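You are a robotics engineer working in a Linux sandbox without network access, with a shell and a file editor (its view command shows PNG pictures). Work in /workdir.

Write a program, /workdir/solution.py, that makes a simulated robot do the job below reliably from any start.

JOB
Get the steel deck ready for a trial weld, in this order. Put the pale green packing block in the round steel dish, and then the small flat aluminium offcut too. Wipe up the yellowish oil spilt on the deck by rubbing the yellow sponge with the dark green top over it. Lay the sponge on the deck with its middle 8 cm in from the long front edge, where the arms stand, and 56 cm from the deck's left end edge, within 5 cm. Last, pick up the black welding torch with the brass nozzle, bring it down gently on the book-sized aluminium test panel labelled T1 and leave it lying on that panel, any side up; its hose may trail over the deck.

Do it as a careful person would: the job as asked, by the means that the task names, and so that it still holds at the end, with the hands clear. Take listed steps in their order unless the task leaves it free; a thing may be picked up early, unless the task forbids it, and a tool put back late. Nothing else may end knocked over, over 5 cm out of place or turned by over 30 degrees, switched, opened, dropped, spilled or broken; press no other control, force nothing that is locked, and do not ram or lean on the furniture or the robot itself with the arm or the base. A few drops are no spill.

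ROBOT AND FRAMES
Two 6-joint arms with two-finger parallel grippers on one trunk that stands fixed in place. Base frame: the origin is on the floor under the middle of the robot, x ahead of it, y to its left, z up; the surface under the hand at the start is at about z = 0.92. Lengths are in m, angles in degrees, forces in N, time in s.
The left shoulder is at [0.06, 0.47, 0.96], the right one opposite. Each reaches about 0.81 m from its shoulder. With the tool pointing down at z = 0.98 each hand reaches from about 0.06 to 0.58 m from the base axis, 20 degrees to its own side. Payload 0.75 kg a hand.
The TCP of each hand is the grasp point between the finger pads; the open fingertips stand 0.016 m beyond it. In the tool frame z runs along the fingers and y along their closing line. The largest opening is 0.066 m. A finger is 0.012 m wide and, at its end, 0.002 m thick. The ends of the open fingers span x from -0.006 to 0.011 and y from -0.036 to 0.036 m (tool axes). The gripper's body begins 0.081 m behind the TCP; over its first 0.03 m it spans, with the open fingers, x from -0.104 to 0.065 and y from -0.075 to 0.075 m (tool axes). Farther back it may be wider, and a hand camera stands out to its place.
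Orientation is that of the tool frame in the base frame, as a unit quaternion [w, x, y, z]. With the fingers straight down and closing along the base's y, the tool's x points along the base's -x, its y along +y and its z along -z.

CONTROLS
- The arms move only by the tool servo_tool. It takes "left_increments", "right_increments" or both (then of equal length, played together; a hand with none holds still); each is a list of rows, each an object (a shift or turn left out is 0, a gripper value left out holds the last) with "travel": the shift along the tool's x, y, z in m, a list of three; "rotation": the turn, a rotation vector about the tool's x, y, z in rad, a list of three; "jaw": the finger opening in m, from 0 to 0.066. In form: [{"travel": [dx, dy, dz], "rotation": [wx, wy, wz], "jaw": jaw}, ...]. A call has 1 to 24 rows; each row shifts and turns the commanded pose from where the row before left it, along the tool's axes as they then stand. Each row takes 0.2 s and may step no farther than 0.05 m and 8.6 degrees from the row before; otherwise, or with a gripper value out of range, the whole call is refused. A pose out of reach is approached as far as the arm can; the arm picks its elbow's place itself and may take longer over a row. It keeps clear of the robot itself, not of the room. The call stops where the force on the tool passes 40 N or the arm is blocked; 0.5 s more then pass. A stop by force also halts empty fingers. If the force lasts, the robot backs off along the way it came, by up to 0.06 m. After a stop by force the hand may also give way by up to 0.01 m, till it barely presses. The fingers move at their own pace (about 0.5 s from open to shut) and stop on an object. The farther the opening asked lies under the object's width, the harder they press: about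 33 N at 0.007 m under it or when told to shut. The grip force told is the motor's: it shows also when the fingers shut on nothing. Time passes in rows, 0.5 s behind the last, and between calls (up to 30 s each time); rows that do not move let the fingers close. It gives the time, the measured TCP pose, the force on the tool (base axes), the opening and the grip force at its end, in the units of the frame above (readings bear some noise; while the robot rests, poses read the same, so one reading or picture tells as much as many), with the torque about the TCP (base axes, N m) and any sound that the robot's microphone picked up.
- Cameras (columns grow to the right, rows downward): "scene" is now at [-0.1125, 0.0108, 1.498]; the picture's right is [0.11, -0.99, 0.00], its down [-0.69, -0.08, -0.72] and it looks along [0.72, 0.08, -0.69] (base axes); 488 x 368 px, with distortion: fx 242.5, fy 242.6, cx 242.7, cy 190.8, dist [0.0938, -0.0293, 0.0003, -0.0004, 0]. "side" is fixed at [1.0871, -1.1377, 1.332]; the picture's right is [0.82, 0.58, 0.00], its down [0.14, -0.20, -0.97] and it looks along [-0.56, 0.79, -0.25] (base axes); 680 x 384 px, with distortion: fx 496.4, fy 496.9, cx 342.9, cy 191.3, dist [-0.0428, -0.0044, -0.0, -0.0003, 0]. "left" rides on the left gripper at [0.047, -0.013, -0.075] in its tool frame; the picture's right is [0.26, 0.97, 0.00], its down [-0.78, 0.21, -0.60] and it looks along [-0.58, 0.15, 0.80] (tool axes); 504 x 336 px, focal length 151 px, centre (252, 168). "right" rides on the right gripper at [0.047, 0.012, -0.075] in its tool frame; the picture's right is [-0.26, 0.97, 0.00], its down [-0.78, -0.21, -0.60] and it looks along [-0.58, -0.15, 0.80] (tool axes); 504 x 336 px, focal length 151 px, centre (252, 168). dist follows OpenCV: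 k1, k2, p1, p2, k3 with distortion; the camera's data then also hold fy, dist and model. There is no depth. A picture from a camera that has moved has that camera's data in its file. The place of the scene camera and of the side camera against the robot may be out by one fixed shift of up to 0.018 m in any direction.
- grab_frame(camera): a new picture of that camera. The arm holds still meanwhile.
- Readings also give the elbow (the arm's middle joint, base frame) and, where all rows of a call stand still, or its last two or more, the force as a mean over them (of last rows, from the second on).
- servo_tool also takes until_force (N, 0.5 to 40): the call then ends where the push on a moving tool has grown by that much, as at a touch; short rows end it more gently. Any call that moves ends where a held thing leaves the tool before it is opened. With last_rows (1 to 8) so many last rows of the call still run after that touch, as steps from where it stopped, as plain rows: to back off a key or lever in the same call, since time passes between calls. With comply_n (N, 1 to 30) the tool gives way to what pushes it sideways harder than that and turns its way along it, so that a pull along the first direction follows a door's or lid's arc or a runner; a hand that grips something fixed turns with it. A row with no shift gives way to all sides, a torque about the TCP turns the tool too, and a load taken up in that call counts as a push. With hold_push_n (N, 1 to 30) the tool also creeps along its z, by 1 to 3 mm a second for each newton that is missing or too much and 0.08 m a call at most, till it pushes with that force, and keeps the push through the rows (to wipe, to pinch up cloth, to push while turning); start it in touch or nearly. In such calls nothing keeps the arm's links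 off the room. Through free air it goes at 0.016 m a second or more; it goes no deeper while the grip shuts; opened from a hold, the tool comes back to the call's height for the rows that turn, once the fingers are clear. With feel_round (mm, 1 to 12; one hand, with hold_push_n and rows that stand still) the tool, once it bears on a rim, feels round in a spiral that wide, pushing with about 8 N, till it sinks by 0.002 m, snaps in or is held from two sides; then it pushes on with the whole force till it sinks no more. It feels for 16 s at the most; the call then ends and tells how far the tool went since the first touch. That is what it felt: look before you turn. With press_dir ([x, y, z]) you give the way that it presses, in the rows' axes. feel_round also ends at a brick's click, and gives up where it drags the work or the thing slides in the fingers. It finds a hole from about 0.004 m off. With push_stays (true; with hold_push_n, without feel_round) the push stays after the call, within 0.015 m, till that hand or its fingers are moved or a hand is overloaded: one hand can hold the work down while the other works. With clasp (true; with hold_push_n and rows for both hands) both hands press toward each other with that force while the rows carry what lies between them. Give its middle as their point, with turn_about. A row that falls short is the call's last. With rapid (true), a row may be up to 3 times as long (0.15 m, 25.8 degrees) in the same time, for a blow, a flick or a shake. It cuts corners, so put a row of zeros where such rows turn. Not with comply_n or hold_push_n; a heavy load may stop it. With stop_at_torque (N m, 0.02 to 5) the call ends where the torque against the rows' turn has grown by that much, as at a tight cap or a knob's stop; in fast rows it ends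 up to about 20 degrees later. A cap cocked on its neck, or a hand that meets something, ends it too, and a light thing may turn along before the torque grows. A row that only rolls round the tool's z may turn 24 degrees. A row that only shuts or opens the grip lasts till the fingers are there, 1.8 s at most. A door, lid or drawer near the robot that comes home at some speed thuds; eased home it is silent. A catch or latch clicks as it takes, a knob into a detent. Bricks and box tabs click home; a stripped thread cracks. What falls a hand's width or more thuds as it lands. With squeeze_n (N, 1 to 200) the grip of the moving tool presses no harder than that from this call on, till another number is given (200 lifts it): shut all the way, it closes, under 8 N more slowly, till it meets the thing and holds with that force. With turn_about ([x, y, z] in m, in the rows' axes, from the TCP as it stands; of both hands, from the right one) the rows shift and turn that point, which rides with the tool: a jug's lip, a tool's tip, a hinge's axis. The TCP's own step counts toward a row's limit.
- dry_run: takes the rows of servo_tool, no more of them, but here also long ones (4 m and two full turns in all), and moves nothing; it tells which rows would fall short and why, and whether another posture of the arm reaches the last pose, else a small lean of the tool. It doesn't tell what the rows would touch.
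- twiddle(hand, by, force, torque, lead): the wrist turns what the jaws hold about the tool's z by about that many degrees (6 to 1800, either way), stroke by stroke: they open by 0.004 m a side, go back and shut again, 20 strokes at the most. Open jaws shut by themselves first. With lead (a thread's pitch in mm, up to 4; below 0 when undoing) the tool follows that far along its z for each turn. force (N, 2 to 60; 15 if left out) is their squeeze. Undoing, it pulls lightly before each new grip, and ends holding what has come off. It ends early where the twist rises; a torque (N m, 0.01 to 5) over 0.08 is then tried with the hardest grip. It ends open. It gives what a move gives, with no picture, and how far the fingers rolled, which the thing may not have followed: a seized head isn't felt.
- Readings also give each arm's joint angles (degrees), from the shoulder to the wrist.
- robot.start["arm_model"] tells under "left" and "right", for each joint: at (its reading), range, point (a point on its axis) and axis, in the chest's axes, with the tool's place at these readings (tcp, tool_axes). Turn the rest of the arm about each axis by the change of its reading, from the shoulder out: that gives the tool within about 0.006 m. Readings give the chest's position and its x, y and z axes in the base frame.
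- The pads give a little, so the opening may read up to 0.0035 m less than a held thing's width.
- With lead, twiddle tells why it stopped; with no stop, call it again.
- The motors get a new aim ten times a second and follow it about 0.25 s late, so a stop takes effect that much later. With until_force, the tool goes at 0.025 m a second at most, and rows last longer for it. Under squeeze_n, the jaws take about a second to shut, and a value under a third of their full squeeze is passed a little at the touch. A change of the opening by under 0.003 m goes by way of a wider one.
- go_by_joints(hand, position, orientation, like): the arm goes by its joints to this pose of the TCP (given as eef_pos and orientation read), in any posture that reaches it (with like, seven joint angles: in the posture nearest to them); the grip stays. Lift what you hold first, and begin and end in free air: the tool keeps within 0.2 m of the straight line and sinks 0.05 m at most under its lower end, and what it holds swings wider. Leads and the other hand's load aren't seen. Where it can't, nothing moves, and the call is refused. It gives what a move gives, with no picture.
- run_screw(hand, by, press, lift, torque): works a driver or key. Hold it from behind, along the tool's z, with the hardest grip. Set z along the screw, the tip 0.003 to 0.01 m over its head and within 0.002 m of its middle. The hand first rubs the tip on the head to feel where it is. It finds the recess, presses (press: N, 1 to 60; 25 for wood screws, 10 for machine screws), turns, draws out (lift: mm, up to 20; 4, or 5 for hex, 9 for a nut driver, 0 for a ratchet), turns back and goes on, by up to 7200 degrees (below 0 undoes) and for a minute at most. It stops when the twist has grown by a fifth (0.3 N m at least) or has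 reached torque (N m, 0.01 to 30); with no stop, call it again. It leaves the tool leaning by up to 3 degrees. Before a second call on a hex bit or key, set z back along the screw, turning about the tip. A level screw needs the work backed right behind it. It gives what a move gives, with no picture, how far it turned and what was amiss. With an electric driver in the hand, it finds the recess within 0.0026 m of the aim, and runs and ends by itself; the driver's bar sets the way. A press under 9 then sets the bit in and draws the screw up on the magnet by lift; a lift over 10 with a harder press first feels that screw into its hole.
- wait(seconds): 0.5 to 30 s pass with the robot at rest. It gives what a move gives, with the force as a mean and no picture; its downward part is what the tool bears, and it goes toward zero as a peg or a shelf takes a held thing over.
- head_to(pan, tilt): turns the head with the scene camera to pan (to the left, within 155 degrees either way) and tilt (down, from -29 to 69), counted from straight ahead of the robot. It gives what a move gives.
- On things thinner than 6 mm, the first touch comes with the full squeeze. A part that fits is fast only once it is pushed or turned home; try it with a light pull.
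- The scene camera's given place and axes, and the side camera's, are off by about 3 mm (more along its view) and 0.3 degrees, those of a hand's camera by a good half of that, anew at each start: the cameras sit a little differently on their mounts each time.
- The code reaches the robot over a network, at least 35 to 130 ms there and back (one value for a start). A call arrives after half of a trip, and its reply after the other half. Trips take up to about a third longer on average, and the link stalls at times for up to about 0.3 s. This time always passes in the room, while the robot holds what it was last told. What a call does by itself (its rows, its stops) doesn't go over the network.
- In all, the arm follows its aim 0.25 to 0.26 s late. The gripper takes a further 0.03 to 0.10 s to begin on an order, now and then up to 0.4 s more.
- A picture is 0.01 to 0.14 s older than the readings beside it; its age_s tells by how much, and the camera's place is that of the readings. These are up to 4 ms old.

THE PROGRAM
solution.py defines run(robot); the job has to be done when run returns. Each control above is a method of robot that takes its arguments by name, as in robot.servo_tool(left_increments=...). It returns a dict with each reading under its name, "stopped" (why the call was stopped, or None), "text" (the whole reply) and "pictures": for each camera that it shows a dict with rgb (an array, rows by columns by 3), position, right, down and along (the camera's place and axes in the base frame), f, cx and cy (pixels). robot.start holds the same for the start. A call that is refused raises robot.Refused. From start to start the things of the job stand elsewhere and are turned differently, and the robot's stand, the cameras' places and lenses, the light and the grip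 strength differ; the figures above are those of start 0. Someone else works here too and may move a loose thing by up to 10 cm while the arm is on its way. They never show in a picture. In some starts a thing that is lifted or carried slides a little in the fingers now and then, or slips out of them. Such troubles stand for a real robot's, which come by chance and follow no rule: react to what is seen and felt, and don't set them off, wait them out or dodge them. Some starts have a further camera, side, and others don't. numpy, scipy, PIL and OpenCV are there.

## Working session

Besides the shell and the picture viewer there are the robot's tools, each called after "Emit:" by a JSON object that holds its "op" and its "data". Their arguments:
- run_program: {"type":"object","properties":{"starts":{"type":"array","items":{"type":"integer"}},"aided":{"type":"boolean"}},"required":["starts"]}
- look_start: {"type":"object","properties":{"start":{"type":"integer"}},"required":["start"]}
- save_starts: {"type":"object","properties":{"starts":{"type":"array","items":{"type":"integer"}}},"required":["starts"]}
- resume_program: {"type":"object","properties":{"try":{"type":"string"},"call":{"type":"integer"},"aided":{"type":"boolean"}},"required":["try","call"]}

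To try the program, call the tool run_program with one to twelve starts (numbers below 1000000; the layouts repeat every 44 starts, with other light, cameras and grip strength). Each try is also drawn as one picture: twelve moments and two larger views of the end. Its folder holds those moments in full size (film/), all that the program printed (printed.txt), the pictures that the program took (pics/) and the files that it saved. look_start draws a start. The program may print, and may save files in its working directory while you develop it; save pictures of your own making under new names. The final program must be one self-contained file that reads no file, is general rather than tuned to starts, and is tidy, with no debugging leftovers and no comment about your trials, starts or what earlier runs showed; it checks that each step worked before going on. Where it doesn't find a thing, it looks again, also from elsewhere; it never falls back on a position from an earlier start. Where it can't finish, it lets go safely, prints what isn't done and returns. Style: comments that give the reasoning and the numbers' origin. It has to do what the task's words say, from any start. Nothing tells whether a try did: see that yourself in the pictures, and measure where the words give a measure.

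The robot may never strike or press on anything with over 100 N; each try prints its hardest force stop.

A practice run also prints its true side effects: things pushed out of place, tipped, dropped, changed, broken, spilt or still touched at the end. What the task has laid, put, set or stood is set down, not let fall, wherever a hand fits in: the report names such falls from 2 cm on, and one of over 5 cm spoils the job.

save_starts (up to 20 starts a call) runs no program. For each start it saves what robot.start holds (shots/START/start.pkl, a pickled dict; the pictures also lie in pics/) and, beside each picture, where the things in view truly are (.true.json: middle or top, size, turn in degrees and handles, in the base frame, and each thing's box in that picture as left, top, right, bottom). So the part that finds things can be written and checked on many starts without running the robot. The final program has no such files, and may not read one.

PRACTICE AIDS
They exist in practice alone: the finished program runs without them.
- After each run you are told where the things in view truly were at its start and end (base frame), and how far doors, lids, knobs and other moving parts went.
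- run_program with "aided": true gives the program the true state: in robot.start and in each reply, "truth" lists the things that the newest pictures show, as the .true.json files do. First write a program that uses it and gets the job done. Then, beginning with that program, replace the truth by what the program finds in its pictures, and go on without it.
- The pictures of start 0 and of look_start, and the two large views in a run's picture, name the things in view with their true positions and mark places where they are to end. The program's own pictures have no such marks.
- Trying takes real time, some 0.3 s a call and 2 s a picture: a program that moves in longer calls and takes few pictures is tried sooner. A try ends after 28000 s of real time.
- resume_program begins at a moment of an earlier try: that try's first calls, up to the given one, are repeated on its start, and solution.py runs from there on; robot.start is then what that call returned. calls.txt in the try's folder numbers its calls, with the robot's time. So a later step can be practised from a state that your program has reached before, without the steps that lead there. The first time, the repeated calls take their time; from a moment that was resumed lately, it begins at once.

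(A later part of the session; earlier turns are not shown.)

View /workdir/v/m1.png

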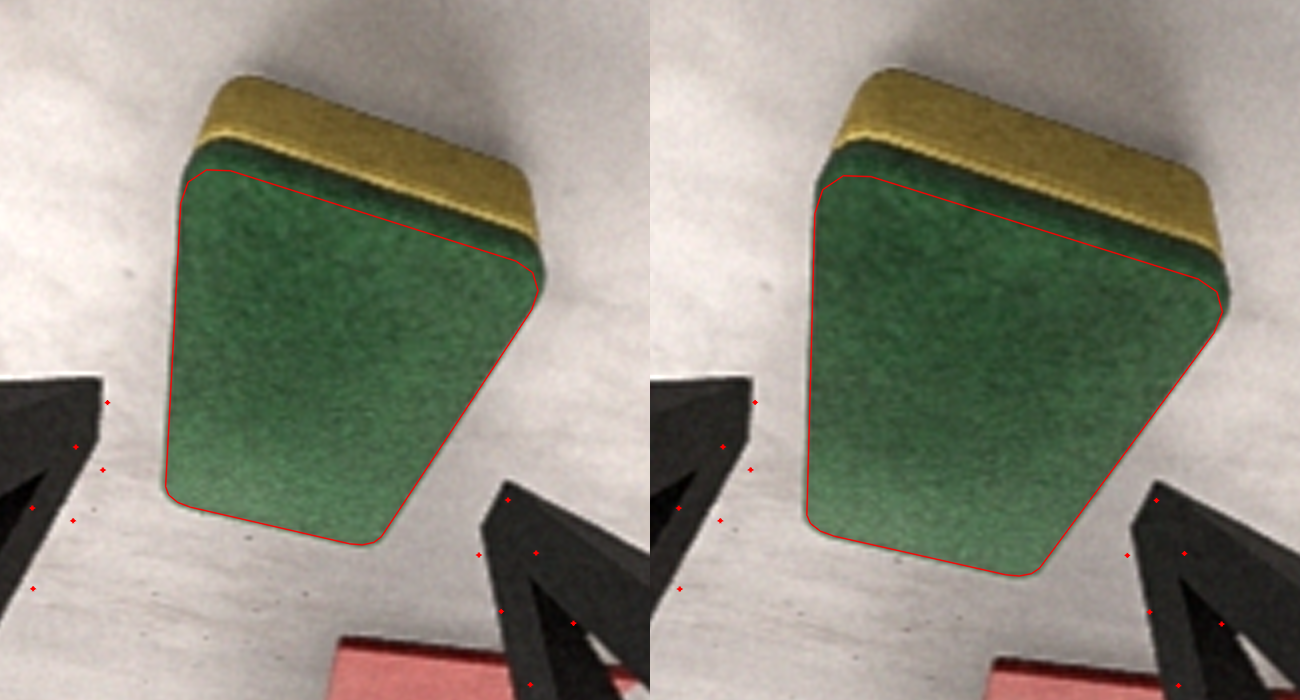

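```bash
cd /workdir; ls; ls src dev runs; cat src/p0_head.py src/p1_view.py
```

```text
__pycache__
dev
mont.py
pics
runs
shots
solution.py
src
start0
tab.py
v
dev:
build.sh
core.py
e2.py
e3.py
e4.py
exp_base.py
finger.py
gt.py
lm.py
spy.py
t1.py
t2.py
t3.py
t4.py
t5.py
t6.py
t7.py
t8.py
util.py

runs:
004_start0
005_start19
005_start4
005_start9
006_start4
007_start19

src:
p0_head.py
p1_view.py
p2_solid.py
p6_arm.py
"""Gets the steel deck ready for a trial weld.

The head camera surveys the deck and says roughly where things are. The arm's
readings are some millimetres and degrees off, so every grasp is then aimed
with that hand's own camera, and every height is found by touch. Each step is
checked by eye or by the grip and is tried again from a new look if it failed.

Lengths are in m, forces in N, angles in rad unless a name says degrees.
"""
import cv2
import numpy as np
from scipy.optimize import least_squares, minimize
from scipy.spatial.transform import Rotation

DECK_Z = 0.92
UP = np.array([0.0, 0.0, 1.0])
SIDES = ("left", "right")

# The robot, from its description and its arm model.
SHOULDER = {"left": np.array([0.06, 0.47, 0.96]), "right": np.array([0.06, -0.47, 0.96])}
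WRIST_TO_TCP = 0.2
ARM_SPAN = 0.598            # upper arm and forearm measure 0.606; keep the elbow a little bent
JAW_OPEN = 0.066
TIP_BEYOND_TCP = 0.016

# The things' measured sizes: length, width, height.
PANEL_SIZE = (0.26, 0.15, 0.022)
BLOCK_SIZE = (0.072, 0.040, 0.016)
OFFCUT_SIZE = (0.060, 0.024, 0.006)
SPONGE_SIZE = (0.090, 0.060, 0.032)
PANEL_Z = DECK_Z + PANEL_SIZE[2]
DISH_RIM_RADIUS, DISH_RIM_Z = 0.072, DECK_Z + 0.042
DISH_FLOOR_RADIUS, DISH_FLOOR_Z = 0.055, DECK_Z + 0.002


# ---------------------------------------------------------------- geometry

def turn(vector):
    """Rotation matrix of a rotation vector."""
    return cv2.Rodrigues(np.asarray(vector, float))[0]


def heading(yaw):
    """Level unit vector at this yaw."""
    return np.array([np.cos(yaw), np.sin(yaw), 0.0])


def bearing(vector):
    return float(np.arctan2(vector[1], vector[0]))


def wrap(angle, period=2 * np.pi):
    return (angle + period / 2) % period - period / 2


def gap(a, b):
    """Level distance between two points."""
    return float(np.hypot(a[0] - b[0], a[1] - b[1]))


def at_height(point, z):
    return np.array([point[0], point[1], z])


def oblong(length, width, z=0.0, radius=0.0):
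    """Outline of a level rectangle about the origin, with rounded corners if asked."""
    points = []
    for quarter, (sx, sy) in enumerate(((1, 1), (-1, 1), (-1, -1), (1, -1))):
        corner = np.array([sx * (length / 2 - radius), sy * (width / 2 - radius), z])
        steps = np.linspace(0, 1, 4) if radius else [0.0]
        points += [corner + radius * heading((quarter + s) * np.pi / 2) for s in steps]
    return np.array(points)


class Pose:
    """Where a thing lies: the middle of its foot, and the yaw of its long axis."""

    def __init__(self, point, yaw=0.0):
        self.point = np.array(point, float)
        self.yaw = float(yaw)

    def place(self, local):
        return np.asarray(local) @ turn(self.yaw * UP).T + self.point

    def local(self, points):
        return (np.asarray(points) - self.point) @ turn(self.yaw * UP)

    def covers(self, point, size, margin=0.0):
        along, across, _ = np.abs(self.local(point))
        return along < size[0] / 2 + margin and across < size[1] / 2 + margin


# ---------------------------------------------------------------- pictures

def blur(image, sigma):
    return cv2.GaussianBlur(image, (0, 0), sigma)


def grow(mask, pixels):
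    disc = cv2.getStructuringElement(cv2.MORPH_ELLIPSE, (2 * pixels + 1, 2 * pixels + 1))
    return cv2.dilate(mask.astype(np.uint8), disc) > 0


def blobs(mask, least):
    """The connected parts of a mask that have at least so many pixels, largest first."""
    count, labels, stats, _ = cv2.connectedComponentsWithStats(mask.astype(np.uint8))
    order = sorted(range(1, count), key=lambda i: -stats[i, cv2.CC_STAT_AREA])
    return [labels == i for i in order if stats[i, cv2.CC_STAT_AREA] >= least]


def sample(image, pixels):
    """Bilinear values at an array of (column, row) pairs; zero outside the image."""
    flat = np.asarray(pixels, np.float32).reshape(-1, 2)
    columns = 1024                              # remap takes maps of limited height only
    padded = np.resize(flat, (-(-len(flat) // columns), columns, 2))
    values = cv2.remap(image, padded, None, cv2.INTER_LINEAR)
    values = values.reshape((-1,) + image.shape[2:])[:len(flat)]
    return values.reshape(np.shape(pixels)[:-1] + image.shape[2:])


class View:
    """A picture with its camera, in colours that are measured against the grey deck."""

    def __init__(self, picture):
        self.rgb = np.asarray(picture["rgb"], np.float32)
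        self.eye = np.array(picture["position"], float)
        self.axes = np.array([picture["right"], picture["down"], picture["along"]], float)
        self.focal = np.array([picture["f"], picture.get("fy", picture["f"])], float)
        self.centre = np.array([picture["cx"], picture["cy"]]) - 0.5    # to pixel indices
        self.dist = np.array(picture.get("dist", np.zeros(5)), float)
        self.hidden = np.zeros(self.rgb.shape[:2], bool)
        self.tcp = None                         # a hand's camera: the point it errs about

    def balance(self):
        """Takes out exposure and colour cast; most of what is lit near the robot is bare metal."""
        x, y = np.meshgrid(np.arange(0.25, 0.8, 0.005), np.arange(-0.6, 0.6, 0.005))
        pixels, seen = self.look_up(np.stack([x, y, np.full_like(x, DECK_Z)], -1))
        colours = sample(self.rgb, pixels[seen]) if seen.sum() > 50 else self.rgb[~self.hidden]
        lit = colours[(colours.max(1) > 80) & (colours.max(1) < 245)]
        lit = lit if len(lit) > 50 else colours + 1
        white = np.median(lit / lit[:, 1:2], axis=0) * np.median(lit[:, 1])
        red, green, blue = np.moveaxis(blur(self.rgb, 0.7) / white.astype(np.float32), 2, 0)
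        unclipped = self.rgb.max(2) < 250       # a clipped highlight has a false tint
        self.light = (self.rgb / white.astype(np.float32)).mean(2)
        self.value = np.maximum(np.maximum(red, green), blue)
        self.green = (green - red) * unclipped
        self.yellow = (green - blue) * unclipped
        return self

    def nudged(self, error):
        """Eye and axes once the hand is leant about x and y through its TCP and raised."""
        lean = turn([error[0], error[1], 0.0])
        return self.tcp + lean @ (self.eye - self.tcp) + error[2] * UP, self.axes @ lean.T

    def project(self, points, error=None):
        eye, axes = (self.eye, self.axes) if error is None else self.nudged(error)
        local = (np.asarray(points) - eye) @ axes.T
        flat = local[..., :2] / np.maximum(local[..., 2:], 1e-3)
        if self.dist.any():
            # The tangential terms come to under a fifth of a pixel. The polynomial
            # folds back far outside the picture, hence the cap on the radius.
            r2 = np.minimum((flat ** 2).sum(-1, keepdims=True), 2.2)
            flat = flat * (1 + self.dist[0] * r2 + self.dist[1] * r2 ** 2 + self.dist[4] * r2 ** 3)
        return flat * self.focal + self.centre

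    def look_up(self, points, error=None):
        """The points' pixels, and which of them are in the picture and not behind the robot."""
        pixels = self.project(points, error)
        rows, columns = self.hidden.shape
        seen = (pixels >= 1).all(-1) & (pixels <= (columns - 2, rows - 2)).all(-1)
        index = np.where(seen[..., None], np.rint(pixels), 0).astype(int)
        return pixels, seen & ~self.hidden[index[..., 1], index[..., 0]]

    def rays(self, pixels):
        flat = (np.asarray(pixels, float) - self.centre) / self.focal
        if self.dist.any():
            flat = cv2.undistortPoints(flat.reshape(-1, 1, 2), np.eye(3), self.dist).reshape(flat.shape)
        return flat @ self.axes[:2] + self.axes[2]

    def on_level(self, pixels, z):
        """Where the pixels' rays meet the level at height z; far away if they don't."""
        rays = self.rays(pixels)
        return self.eye + rays * (z - self.eye[2]) / np.minimum(rays[..., 2:], -1e-3)

    def hide(self, points, margin):
        """Marks the convex outline of these points as not showing the deck."""
        points = np.asarray(points)
        points = points[(points - self.eye) @ self.axes[2] > 0.005]
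        if len(points) < 3:
            return
        mask = np.zeros(self.hidden.shape, np.uint8)
        hull = cv2.convexHull(np.clip(np.rint(self.project(points)), -9999, 9999).astype(np.int32))
        cv2.fillConvexPoly(mask, hull, 1)
        self.hidden |= grow(mask, margin)


class Map:
    """A view's level at some height, seen from straight above on a regular grid."""

    def __init__(self, view, middle, half, cell):
        self.cell = cell
        self.origin = np.array(middle, float) - (half[0], half[1], 0.0)
        rows, columns = np.indices((int(2 * half[0] / cell) + 1, int(2 * half[1] / cell) + 1))
        self.points = self.origin + cell * np.stack([rows, columns, 0 * rows], -1)
        pixels, self.seen = view.look_up(self.points)
        self.pixels = pixels.astype(np.float32)

    def of(self, image):
        return cv2.remap(image, self.pixels, None, cv2.INTER_LINEAR, borderMode=cv2.BORDER_REPLICATE)

    def cells(self, points):
        """(column, row) pairs of points, as sample takes them."""
        return ((np.asarray(points) - self.origin) / self.cell)[..., 1::-1]


# A finger's bulk in tool axes, y counted outward from its pad; fitted round its outline in the picture.
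FINGER_BULK = np.array([(x, y, z) for z, xs, ys in ((0.017, (-0.007, 0.008), (0.0, 0.004)),
                                                    (-0.03, (-0.012, 0.016), (0.0, 0.042)),
                                                    (-0.06, (-0.022, 0.021), (0.0, 0.07)))
                        for x in xs for y in ys])


def finger_bulks(jaw):
    return [(FINGER_BULK + (0, jaw / 2, 0)) * (1, sign, 1) for sign in (1, -1)]
```

```bash
cd /workdir; cat src/p2_solid.py src/p6_arm.py; cat dev/spy.py dev/core.py dev/build.sh dev/lm.py
```

```text
# ---------------------------------------------------------------- the block and the sponge

# How far a hand's lean (about x and y) and height may be from what is believed.
HAND_DOUBT = np.array([0.045, 0.045, 0.004])

# The block's long sides lean inward. Of the sponge, the green layer is what is looked for.
BLOCK_SHAPE = np.vstack([oblong(*BLOCK_SIZE[:2]), oblong(BLOCK_SIZE[0], 0.028, BLOCK_SIZE[2])])
SPONGE_SHAPE = np.vstack([oblong(*SPONGE_SIZE[:2], z, 0.007) for z in (0.025, SPONGE_SIZE[2])])


def green_patches(view, block):
    """Masks of the green patches that have the block's tint, or else the sponge top's.

    Against the deck, the block is about half as much yellower as it is greener,
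    the sponge's top 0.8 times as much, and the torch's teal rings hardly at all.
    """
    least = 8 if view.tcp is None else 40
    greenness = view.green / np.maximum(view.value, 0.3) * ~view.hidden     # alike in light and shade
    for patch in blobs(greenness > 0.065, least):
        strong = patch & (view.green >= np.median(view.green[patch]))
        tint = np.median(view.yellow[strong]) / np.median(view.green[strong])
        depth = np.median(greenness[strong])
        is_block = 0.2 < tint < 0.66 and 0.08 < depth < 0.27
        is_sponge = not is_block and 0.55 < tint < 1.3 and depth > 0.16
        if is_block if block else is_sponge:
            # A little under half the colour's strength marks the outline however soft the picture is.
            yield from blobs(patch & (greenness > 0.4 * np.median(greenness[patch])), least)[:1]


def outline_of(view, patch):
    """Pixels round a patch, without those where the robot or the picture's frame cuts it."""
    fine = cv2.resize(blur(patch.astype(np.float32), 0.7), None, fx=3, fy=3) > 0.5
    contours, _ = cv2.findContours(fine.astype(np.uint8), cv2.RETR_EXTERNAL, cv2.CHAIN_APPROX_NONE)
    if not contours:
        return np.zeros((0, 2))
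    pixels = (max(contours, key=len)[::3, 0] + 0.5) / 3 - 0.5
    cut = grow(view.hidden, 2)
    cut[:2] = cut[-2:] = cut[:, :2] = cut[:, -2:] = True
    index = np.rint(pixels).astype(int)
    return pixels[~cut[index[:, 1], index[:, 0]]]


def hull_distance(corners, pixels):
    """How far each pixel lies outside (positive) the convex outline of the corners."""
    hull = corners[cv2.convexHull(corners.astype(np.float32), returnPoints=False)[:, 0]]
    sides = np.roll(hull, -1, 0) - hull
    normals = sides[:, ::-1] * (1, -1) / (np.linalg.norm(sides, axis=1, keepdims=True) + 1e-9)
    return (pixels @ normals.T - (hull * normals).sum(1)).max(1)


def fit_shape(view, patch, shape, z):
    """Fits a convex shape that stands at height z to a patch.

    Seen from a hand, the known size and the perspective also tell how the hand
    truly leans and how high it is. Returns the overlap of shape and patch
    (1 at best), the pose and that error of the hand.
    """
    pixels = outline_of(view, patch)
    if len(pixels) < 8:
        return 0.0, None, None
    spots = view.on_level(np.argwhere(patch)[:, ::-1], z + shape[:, 2].mean())
    middle = spots.mean(0)
    # Neighbouring outline pixels err together, so they count as about 40 findings.
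    weight = min(1.0, np.sqrt(40 / len(pixels))) / 0.6
    free = 3 if view.tcp is None else 6

    def corners(q):
        return view.project(Pose((q[0], q[1], z), q[2]).place(shape), q[3:] if len(q) > 3 else None)

    def misfit(q):
        off = hull_distance(corners(q), pixels)
        return np.r_[weight * off / (1 + (off / 1.5) ** 2) ** 0.25, q[3:] / HAND_DOUBT[:len(q) - 3]]

    scale = np.r_[0.002, 0.002, 0.05, HAND_DOUBT / 3]
    fits = [least_squares(misfit, (middle[0], middle[1], yaw), x_scale=scale[:3], max_nfev=15)
            for yaw in np.arange(4) * np.pi / 4]
    start = np.r_[min(fits, key=lambda fit: fit.cost).x, np.zeros(free - 3)]
    q = least_squares(misfit, start, x_scale=scale[:free], max_nfev=30).x
    drawn = np.zeros(patch.shape, np.uint8)
    hull = cv2.convexHull(np.clip(np.rint(corners(q) * 8), -30000, 30000).astype(np.int32))
    cv2.fillConvexPoly(drawn, hull, 1, shift=3)
    drawn = (drawn > 0) & ~view.hidden
    overlap = (drawn & patch).sum() / (drawn | patch).sum()
    return overlap, Pose((q[0], q[1], z), q[2]), np.r_[q[3:], np.zeros(6 - free)]


# ---------------------------------------------------------------- the arms

def tool_axes(yaw, pitch=0.0, roll=0.0):
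    """Fingers down and closing across yaw, then leant forward (pitch) and to the left (roll)."""
    return turn(yaw * UP) @ turn([roll, 0, 0]) @ turn([0, -pitch, 0]) @ np.diag([-1.0, 1.0, -1.0])


def reaches(side, point, axes, spare=0.0):
    wrist = point - WRIST_TO_TCP * axes[:, 2] - SHOULDER[side]
    return np.linalg.norm(wrist) < ARM_SPAN - spare and np.hypot(*wrist[:2]) > 0.12


class Arm:
    """One arm. Poses are where the hand truly is, as far as its error has been seen."""

    def __init__(self, robot, side):
        self.robot, self.side = robot, side
        self.reading = robot.start
        self.aim, self.aim_axes = self.read_pose()      # what the servo was last told
        self.error = np.zeros(3)                        # lean about x and y, and rise
        self.camera_shift = np.zeros(3)                 # of the camera on its mount, in tool axes

    def read_pose(self):
        w, x, y, z = self.reading[self.side + "_orientation"]
        return np.array(self.reading[self.side + "_eef_pos"]), Rotation.from_quat([x, y, z, w]).as_matrix()

    @property
    def lean(self):
        return turn([self.error[0], self.error[1], 0.0])

    @property
    def point(self):
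        return self.read_pose()[0] + self.error[2] * UP

    @property
    def axes(self):
        return self.lean @ self.read_pose()[1]

    @property
    def jaw(self):
        return self.reading[self.side + "_gripper_width"]

    def rows(self, aim, aim_axes, stride, jaw=None):
        """Rows for a straight way from the present aim to a new one, which is noted as told."""
        spin = Rotation.from_matrix(self.aim_axes.T @ aim_axes).as_rotvec()
        shift = aim - self.aim
        count = int(max(1, np.ceil(np.linalg.norm(shift) / stride), np.ceil(np.linalg.norm(spin) / 0.14)))
        rows = [{"travel": (shift / count @ self.aim_axes @ turn(spin * i / count)).tolist(),
                 "rotation": (spin / count).tolist()} for i in range(count)]
        if jaw is not None:
            rows[0]["jaw"] = float(np.clip(jaw, 0.0, JAW_OPEN))
        self.aim, self.aim_axes = np.array(aim, float), aim_axes
        return rows

    def play(self, rows, **options):
        """Sends the rows; returns why they were stopped, if they were."""
        for first in range(0, len(rows), 24):
            self.reading = self.robot.servo_tool(**{self.side + "_increments": rows[first:first + 24]}, **options)
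            if self.reading["stopped"]:
                # A stop leaves the servo's aim about where the tool is.
                self.aim, axes = self.read_pose()
                if any(any(row["rotation"]) for row in rows):
                    self.aim_axes = axes
                return self.reading["stopped"]
        return None

    def move(self, point, axes=None, jaw=None, stride=0.04, **options):
        axes = self.aim_axes if axes is None else self.lean.T @ axes
        return self.play(self.rows(np.asarray(point) - self.error[2] * UP, axes, stride, jaw), **options)

    def shift(self, by, stride=0.04, **options):
        return self.play(self.rows(self.aim + by, self.aim_axes, stride), **options)

    def settle(self, point, within=0.002, tries=3):
        """Friction and sag leave the tool up to 15 mm off its aim; this moves the aim to make up."""
        for _ in range(tries):
            off = point - self.point
            if np.linalg.norm(off) < within or self.shift(0.85 * off * min(1.0, 0.02 / np.linalg.norm(off))):
                return

    def set_jaw(self, jaw, **options):
        return self.play(self.rows(self.aim, self.aim_axes, 1.0, jaw), **options)

    def look(self):
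        view = View(self.robot.grab_frame(camera=self.side)["pictures"][self.side])
        view.tcp = self.read_pose()[0]
        view.eye += self.read_pose()[1] @ self.camera_shift
        view.eye, view.axes = view.nudged(self.error)
        view.tcp = self.point
        for bulk in finger_bulks(self.jaw):
            view.hide(bulk @ self.axes.T + self.point, 4)
        view.hidden[300:] = True        # the gripper's own body may show along the lower border
        return view.balance()




# ======================= development only
import pickle as _pickle, time as _time
_out=open('out.txt','w')
def note(*a):
    print(*[np.round(x,4) if isinstance(x,(np.ndarray,float,np.floating)) else x for x in a],file=_out,flush=True)
np.set_printoptions(suppress=True,linewidth=200)
class Spy:
    def __init__(s,robot):
        s._r=robot;s.start=robot.start;s.Refused=robot.Refused;s.log=[];s.truth={};s.last=robot.start;s.n=0;s.tag='';s.upd(robot.start)
    def upd(s,r):
        for t in r.get('truth') or []: s.truth[t['name']]=t
    def __getattr__(s,k):
        f=getattr(s._r,k)
        def g(**kw):
            r=f(**kw);s.upd(r);s.n+=1
            if k=='grab_frame':
                c=kw['camera'];s.log.append(dict(tag=s.tag,n=s.n,cam=c,pic=r['pictures'][c],r={a:b for a,b in s.last.items() if a!='pictures'},truth=dict(s.truth),seen=r.get('truth')))
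                note(f'  #{s.n} PIC {len(s.log)-1} {c} {s.tag}')
            elif 'clock' in r:
                s.last=r
                for h in SIDES:
                    if h+'_increments' in kw:
                        o={a:b for a,b in kw.items() if 'increments' not in a}
                        note(f"  #{s.n} {r['clock']} {h[0]} n={len(kw[h+'_increments'])} {o or ''} {r[h+'_eef_pos']} F{r[h+'_contact_force']} w={r[h+'_gripper_width']} g={r[h+'_grasp_force']}",(r['text'].split('clock')[0][:230].replace('\n',' ')),*[f'{a}={b}' for a,b in r.items() if 'sound' in a or 'heard' in a])
            return r
        return g
    def save(s):
        for e in s.log:
            e['pic']=dict(e['pic'])
        _pickle.dump(s.log,open('log.pkl','wb'))
_run=run
def run(robot):
    s=Spy(robot)
    try: _run(s)
    finally: s.save()
import glob,pickle,sys,json
_src=''.join(open(f).read() for f in sorted(glob.glob('/workdir/src/p*.py')))
open('/tmp/all_src.py','w').write(_src)
exec(compile(_src,'/tmp/all_src.py','exec'))
from lm import montage
from util import load,truth
np.set_printoptions(precision=3,suppress=True,linewidth=200)
def rpose(r,h):
    q=r[h+'_orientation']; return np.array(r[h+'_eef_pos']),Rotation.from_quat([q[1],q[2],q[3],q[0]]).as_matrix()
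def hview(pic,r,h):
    v=View(pic);p,R=rpose(r,h);v.tcp=p
    for b in finger_bulks(r[h+'_gripper_width']): v.hide(b@R.T+p,4)
    v.hidden[300:]=True
    return v.balance()
def log(run): return pickle.load(open(glob.glob(f'/workdir/runs/{run}/log.pkl')[0],'rb'))
def bgr(v): return np.clip(v.rgb[...,::-1],0,255).astype(np.uint8).copy()
def dots(im,uv,c=(0,0,255),sc=1,r=1):
    for u,w in np.reshape(uv,(-1,2)):
        if abs(u)<3000 and abs(w)<3000: cv2.circle(im,(int(((u+.5)*sc-.5)*8),int(((w+.5)*sc-.5)*8)),int(8*r),c,-1,cv2.LINE_AA,3)
def poly(im,uv,c=(0,0,255),sc=1):
    cv2.polylines(im,[np.clip(((np.array(uv)+.5)*sc-.5)*8,-30000,30000).astype(np.int32)],True,c,1,cv2.LINE_AA,3)
#!/bin/bash
cd /workdir
if [ "$1" = final ]; then cat src/p*.py > solution.py
elif [ -n "$1" ]; then cat src/p*.py dev/$1 dev/spy.py > solution.py
else cat src/p*.py dev/spy.py > solution.py; fi
python3 -m py_compile solution.py; wc -l solution.py; date
import sys,pickle,cv2,numpy as np
def montage(ims,cols,out,scale=1):
    h=max(i.shape[0] for i in ims);w=max(i.shape[1] for i in ims)
    ims=[cv2.copyMakeBorder(i,0,h-i.shape[0],0,w-i.shape[1],0) for i in ims]
    while len(ims)%cols: ims.append(ims[0]*0)
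    m=np.vstack([np.hstack(ims[i:i+cols]) for i in range(0,len(ims),cols)])
    if scale!=1: m=cv2.resize(m,None,fx=scale,fy=scale,interpolation=cv2.INTER_AREA if scale<1 else cv2.INTER_CUBIC)
    cv2.imwrite(out,m)
if __name__=='__main__':
    L=pickle.load(open(f'/workdir/runs/{sys.argv[1]}/log.pkl','rb'))
    want=sys.argv[3:]
    ims=[]
    for i,e in enumerate(L):
        if want and e['tag'] not in want and str(i) not in want: continue
        im=e['pic']['rgb'][...,::-1].copy(); cv2.putText(im,f"{i} {e['tag']}",(5,20),0,0.6,(0,255,255),2); ims.append(im)
    montage(ims,int(sys.argv[2]),'/workdir/v/m1.png')
```

```bash
cd /workdir; cat dev/e4.py; cat dev/util.py; cat dev/gt.py
```

```text
def tr(robot,n): return robot.truth[n]
def run(robot):
    A={h:Arm(robot,h) for h in SIDES}
    def park(a): a.move([.27,SHOULDER[a.side][1],1.15],tool_axes(0))
    def scene(tag): robot.tag=tag; return View(robot.grab_frame(camera='scene')['pictures']['scene']).balance()
    for a in A.values(): park(a)
    robot.head_to(pan=0,tilt=48); scene('home')
    dk=np.array(tr(robot,'steel deck')['top'])
    a=A['right']
    for k,(name,jaw) in enumerate([('packing block',.064),('aluminium offcut',.05)]):
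        c=np.array(tr(robot,name)['centre']); b=bearing(c-SHOULDER['right']); yaw=b+wrap(np.radians(tr(robot,name)['yaw'])-b,np.pi)
        a.move(at_height(c,1.05),tool_axes(yaw),jaw); a.move(at_height(c,.995)); a.settle(at_height(c,.995)); robot.tag='hover'; a.look()
        a.shift(-.06*UP,.004,until_force=5); a.set_jaw(0); a.shift(.06*UP)
        g=np.array([dk[0]-.3+.1*k,-.62,1.02]); a.move(g,tool_axes(-1.2)); a.move(at_height(g,.975)); a.shift(-.06*UP,.004,until_force=5); a.set_jaw(a.jaw+.015); a.shift(.08*UP)
    park(a)
    # sponge
    v=scene('sp'); P=max((fit_shape(v,p,SPONGE_SHAPE,DECK_Z) for p in green_patches(v,False)),key=lambda r:r[0])[1]
    a=A['left']; oil=dk+[-.135,.18,0]; pitch=np.radians(25)
    b=bearing(P.point-SHOULDER['left'])
    for back in (.08,.055,.04):
        yaw=b+wrap(P.yaw-b,np.pi); R=tool_axes(yaw,pitch); g=at_height(P.point,DECK_Z+.026)
        a.move(g-back*R[:,2],R,JAW_OPEN); a.settle(g-back*R[:,2],.0015)
        robot.tag='splook'; v=a.look(); o,P,err=max((fit_shape(v,p,SPONGE_SHAPE,DECK_Z) for p in green_patches(v,False)),key=lambda r:r[0]); a.error+=err
        note('sponge',o,P.point,np.degrees(P.yaw),np.degrees(a.error[:2]),a.error[2],a.point)
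    g=at_height(P.point,DECK_Z+.026); a.settle(g-.035*R[:,2],.001); a.shift(g-a.point,.006); a.settle(g); robot.tag='spat'; a.look(); note(tr(robot,'sponge'))
    a.set_jaw(.045); a.look(); note(tr(robot,'sponge'))
    a.shift(.05*UP); a.look(); note(tr(robot,'sponge'))
    b=bearing(oil-SHOULDER['left']); R=tool_axes(b,pitch)
    a.move(at_height(oil,1.0),R); a.move(at_height(oil,.97))
    for rep in range(3):
        a.move(at_height(oil,.965)); a.shift(-.05*UP,.004,until_force=4); robot.tag='wipe0'; a.look(); note(tr(robot,'sponge'))
        f=heading(b); l=heading(b+np.pi/2); o=a.aim.copy(); rows=[]
        for u,w in [(0,.04),(0,-.04),(0,.04),(0,-.04),(0,0)]: rows+=a.rows(o+u*f+w*l,a.aim_axes,.02)
        a.play(rows,hold_push_n=4,press_dir=(-UP@a.aim_axes).tolist()); a.aim=a.read_pose()[0]; robot.tag='wipe1'; a.look(); note(tr(robot,'sponge'))
        a.shift(.05*UP); a.move(at_height(oil,1.02)-.12*f); a.look(); park(a); scene('wiped'); a.move(at_height(oil,1.0),R)
    goal=dk+[-.28,.19,0]; a.move(at_height(goal,1.0),tool_axes(bearing(goal-SHOULDER['left']),pitch)); a.move(at_height(goal,.965)); a.shift(-.05*UP,.004,until_force=4)
    a.set_jaw(JAW_OPEN); a.shift(-.06*a.axes[:,2]); park(a); scene('laid')
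import pickle,json,cv2,numpy as np,glob
from scipy.spatial.transform import Rotation as Rot
def camR(p): return np.array([p['right'],p['down'],p['along']],float)
def proj(p,X,R=None,t=None):
    R=camR(p) if R is None else R; t=np.array(p['position']) if t is None else t
    c=(np.atleast_2d(X)-t)@R.T
    x=c[:,0]/c[:,2];y=c[:,1]/c[:,2]
    if p.get('dist') is not None:
        k1,k2,p1,p2,k3=p['dist'];r2=x*x+y*y;g=1+k1*r2+k2*r2*r2+k3*r2**3
        x,y=x*g+2*p1*x*y+p2*(r2+2*x*x),y*g+p1*(r2+2*y*y)+2*p2*x*y
    return np.c_[p['f']*x+p['cx'],p.get('fy',p['f'])*y+p['cy']]
def ortho(p,z,xr,yr,res=0.001,R=None,t=None):
    xs=np.arange(xr[1],xr[0],-res);ys=np.arange(yr[1],yr[0],-res)
    X,Y=np.meshgrid(xs,ys,indexing='ij')
    uv=proj(p,np.c_[X.ravel(),Y.ravel(),np.full(X.size,z)],R,t).astype(np.float32)
    return cv2.remap(p['rgb'],uv[:,0].reshape(X.shape),uv[:,1].reshape(X.shape),cv2.INTER_CUBIC)
def boxpts(t):
    s=np.array(t['size'])/2;a=np.radians(t['yaw']);c,n=np.cos(a),np.sin(a)
    P=np.array([[i,j,k] for i in(-1,1) for j in(-1,1) for k in(-1,1)])*s
    return P@np.array([[c,n,0],[-n,c,0],[0,0,1]])+t['centre']
def load(s): return pickle.load(open(f'/workdir/shots/{s}/start.pkl','rb'))
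def truth(s):
    th={}
    for f in glob.glob(f'/workdir/shots/{s}/pics/*.true.json'):
        for t in json.load(open(f))['things']: th[t['name']]=t
    return th
from util import *
from scipy.optimize import least_squares,minimize
from scipy.ndimage import map_coordinates
def rect(c,yaw,a,b,z):
    t=np.radians(yaw);u=np.array([np.cos(t),np.sin(t),0]);v=np.array([-u[1],u[0],0]);c=np.array([c[0],c[1],z])
    P=[c+u*i*a/2+v*j*b/2 for i,j in[(-1,-1),(1,-1),(1,1),(-1,1)]]
    return [(P[i],P[(i+1)%4]) for i in range(4)]
def circ(c,r,z,n=24):
    P=[np.array([c[0]+r*np.cos(a),c[1]+r*np.sin(a),z]) for a in np.arange(n)*2*np.pi/n]
    return [(P[i],P[(i+1)%n]) for i in range(n)]
def world_edges(T):
    E={}
    dk=np.array(T['steel deck']['top'])
    E['deck']=[(dk+[-.36,-.75,0],dk+[-.36,.75,0]),(dk+[-.36,.75,0],dk+[.36,.75,0])]
    p=T['aluminium test panel'];yaw=p['yaw']
    t=np.radians(yaw);u=np.array([np.cos(t),np.sin(t),0]);c=np.array(p['centre']);c[2]=.942
    E['panel']=rect(c,yaw,.26,.15,.942)+[(c-u*.13,c+u*.13)]
    b=T['packing block'];E['block']=rect(b['centre'],b['yaw'],.072,.04,.942)
    b=T['aluminium offcut'];E['offcut']=rect(b['centre'],b['yaw'],.06,.024,.948)
    E['dish']=circ(T['steel parts dish']['centre'],.074,.962)
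    s=np.array(T['sponge']['corners']);d=s[1]-s[0];e=s[2]-s[1]
    if np.linalg.norm(d[:2])<np.linalg.norm(e[:2]): d=e
    E['sponge']=rect(T['sponge']['centre'],np.degrees(np.arctan2(d[1],d[0])),.09,.06,.952)
    E['pad']=rect(dk+[.09,.49,0],-78,.15,.1,.929)
    return E
def samples(E,ds=.004):
    P=[];D=[]
    for segs in E.values():
        for a,b in segs:
            n=max(1,int(np.linalg.norm(b-a)/ds));P+=[a+(b-a)*(i+.5)/n for i in range(n)];D+=[(b-a)/np.linalg.norm(b-a)]*n
    return np.array(P),np.array(D)
def draw(p,P,R=None,t=None,sc=2):
    im=cv2.resize(p['rgb'][...,::-1],None,fx=sc,fy=sc,interpolation=cv2.INTER_CUBIC)
    R_=camR(p) if R is None else R;t_=p['position'] if t is None else t
    ok=((P-t_)@R_[2])>.02
    for u,v in proj(p,P[ok],R,t):
        if abs(u)<2000 and abs(v)<2000: cv2.circle(im,(int(u*sc*8),int(v*sc*8)),8,(0,0,255),-1,cv2.LINE_AA,3)
    return im
def tpose(r,h):
    q=r[h+'_orientation']; return np.array(r[h+'_eef_pos']),Rot.from_quat([q[1],q[2],q[3],q[0]]).as_matrix()
def corrected(p,x,piv):
    Q=Rot.from_rotvec(x[:3]).as_matrix()
    return camR(p)@Q.T, piv+Q@(np.array(p['position'])-piv)+x[3:]
def fitcam(p,P,D,piv,x0=None):
    g=np.log(p['rgb'].astype(np.float32)+20)
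    dark=cv2.dilate((cv2.GaussianBlur(p['rgb'].max(2),(0,0),1)<62).astype(np.uint8),np.ones((7,7)))
    from finger import fmask
    dark=fmask(p)
    H,W=dark.shape
    def field(s):
        b=cv2.GaussianBlur(g,(0,0),s);gx=cv2.Sobel(b,-1,1,0)/8*s;gy=cv2.Sobel(b,-1,0,1)/8*s
        return (gx*gx).mean(2),(gx*gy).mean(2),(gy*gy).mean(2)
    def score(x,F,k):
        R,t=corrected(p,x,piv);ok=((P-t)@R[2])>.03
        uv=proj(p,P[ok],R,t);d=proj(p,P[ok]+D[ok]*.004,R,t)-uv;L=np.linalg.norm(d,axis=1);d/=L[:,None]
        ok=(uv[:,0]>2)&(uv[:,0]<W-3)&(uv[:,1]>2)&(uv[:,1]<H-3);uv,d,L=uv[ok],d[ok],L[ok]
        c=[uv[:,1]-.5,uv[:,0]-.5];m=1-map_coordinates(dark,c,order=0)
        a,b,e=[map_coordinates(f,c,order=1) for f in F]
        n=a*d[:,1]**2-2*b*d[:,0]*d[:,1]+e*d[:,0]**2;tt=a+e-n
        v=np.sqrt(np.maximum(n,0));v=v/(v+k+2*np.sqrt(np.maximum(tt,0)))
        return -(v*m*np.minimum(L,3)).sum()
    sc=np.array([.02]*3+[.004]*3)
    F=field(3.);rng=np.random.default_rng(0)
    c=[np.r_[rng.normal(0,.04,3),rng.normal(0,.005,3)] for _ in range(1500)] if x0 is None else [x0+rng.normal(0,.4,6)*sc for _ in range(200)]
    c.sort(key=lambda x:score(x,F,.02));res=[]
    F2=field(1.5);F3=field(.8)
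    for x in c[:5]:
        for f,k,st in[(F,.02,1),(F2,.02,.4),(F3,.03,.15)]:
            o=minimize(lambda y:score(y*sc,f,k),x/sc,method='Nelder-Mead',options=dict(initial_simplex=np.vstack([x/sc,x/sc+st*np.eye(6)]),xatol=.02,fatol=.05,maxfev=500));x=o.x*sc
        res.append((o.fun,x))
    res.sort(key=lambda a:a[0]);return res[0][1],res[0][0]
if __name__=='__main__':
    import sys;from lm import montage
    for run in sys.argv[1:]:
        L=pickle.load(open(f'/workdir/runs/{run}/log.pkl','rb'));ims=[]
        for e in L:
            if e['cam']=='scene' or e['tag'][0]=='t': continue
            P,D=samples(world_edges(e['truth']));p=e['pic'];tp,tR=tpose(e['r'],e['cam'])
            x,f=fitcam(p,P,D,tp)
            print(run,e['tag'],'rot world',np.degrees(x[:3]).round(1),'tool',np.degrees(tR.T@x[:3]).round(1),'shift',(x[3:]*1000).round(1),round(f),e['r'][e['cam']+'_joint angles'],flush=True)
            ims.append(draw(p,P,*corrected(p,x,tp),sc=1))
        montage(ims[:12],3,f'/workdir/v/gt_{run}.png')
```

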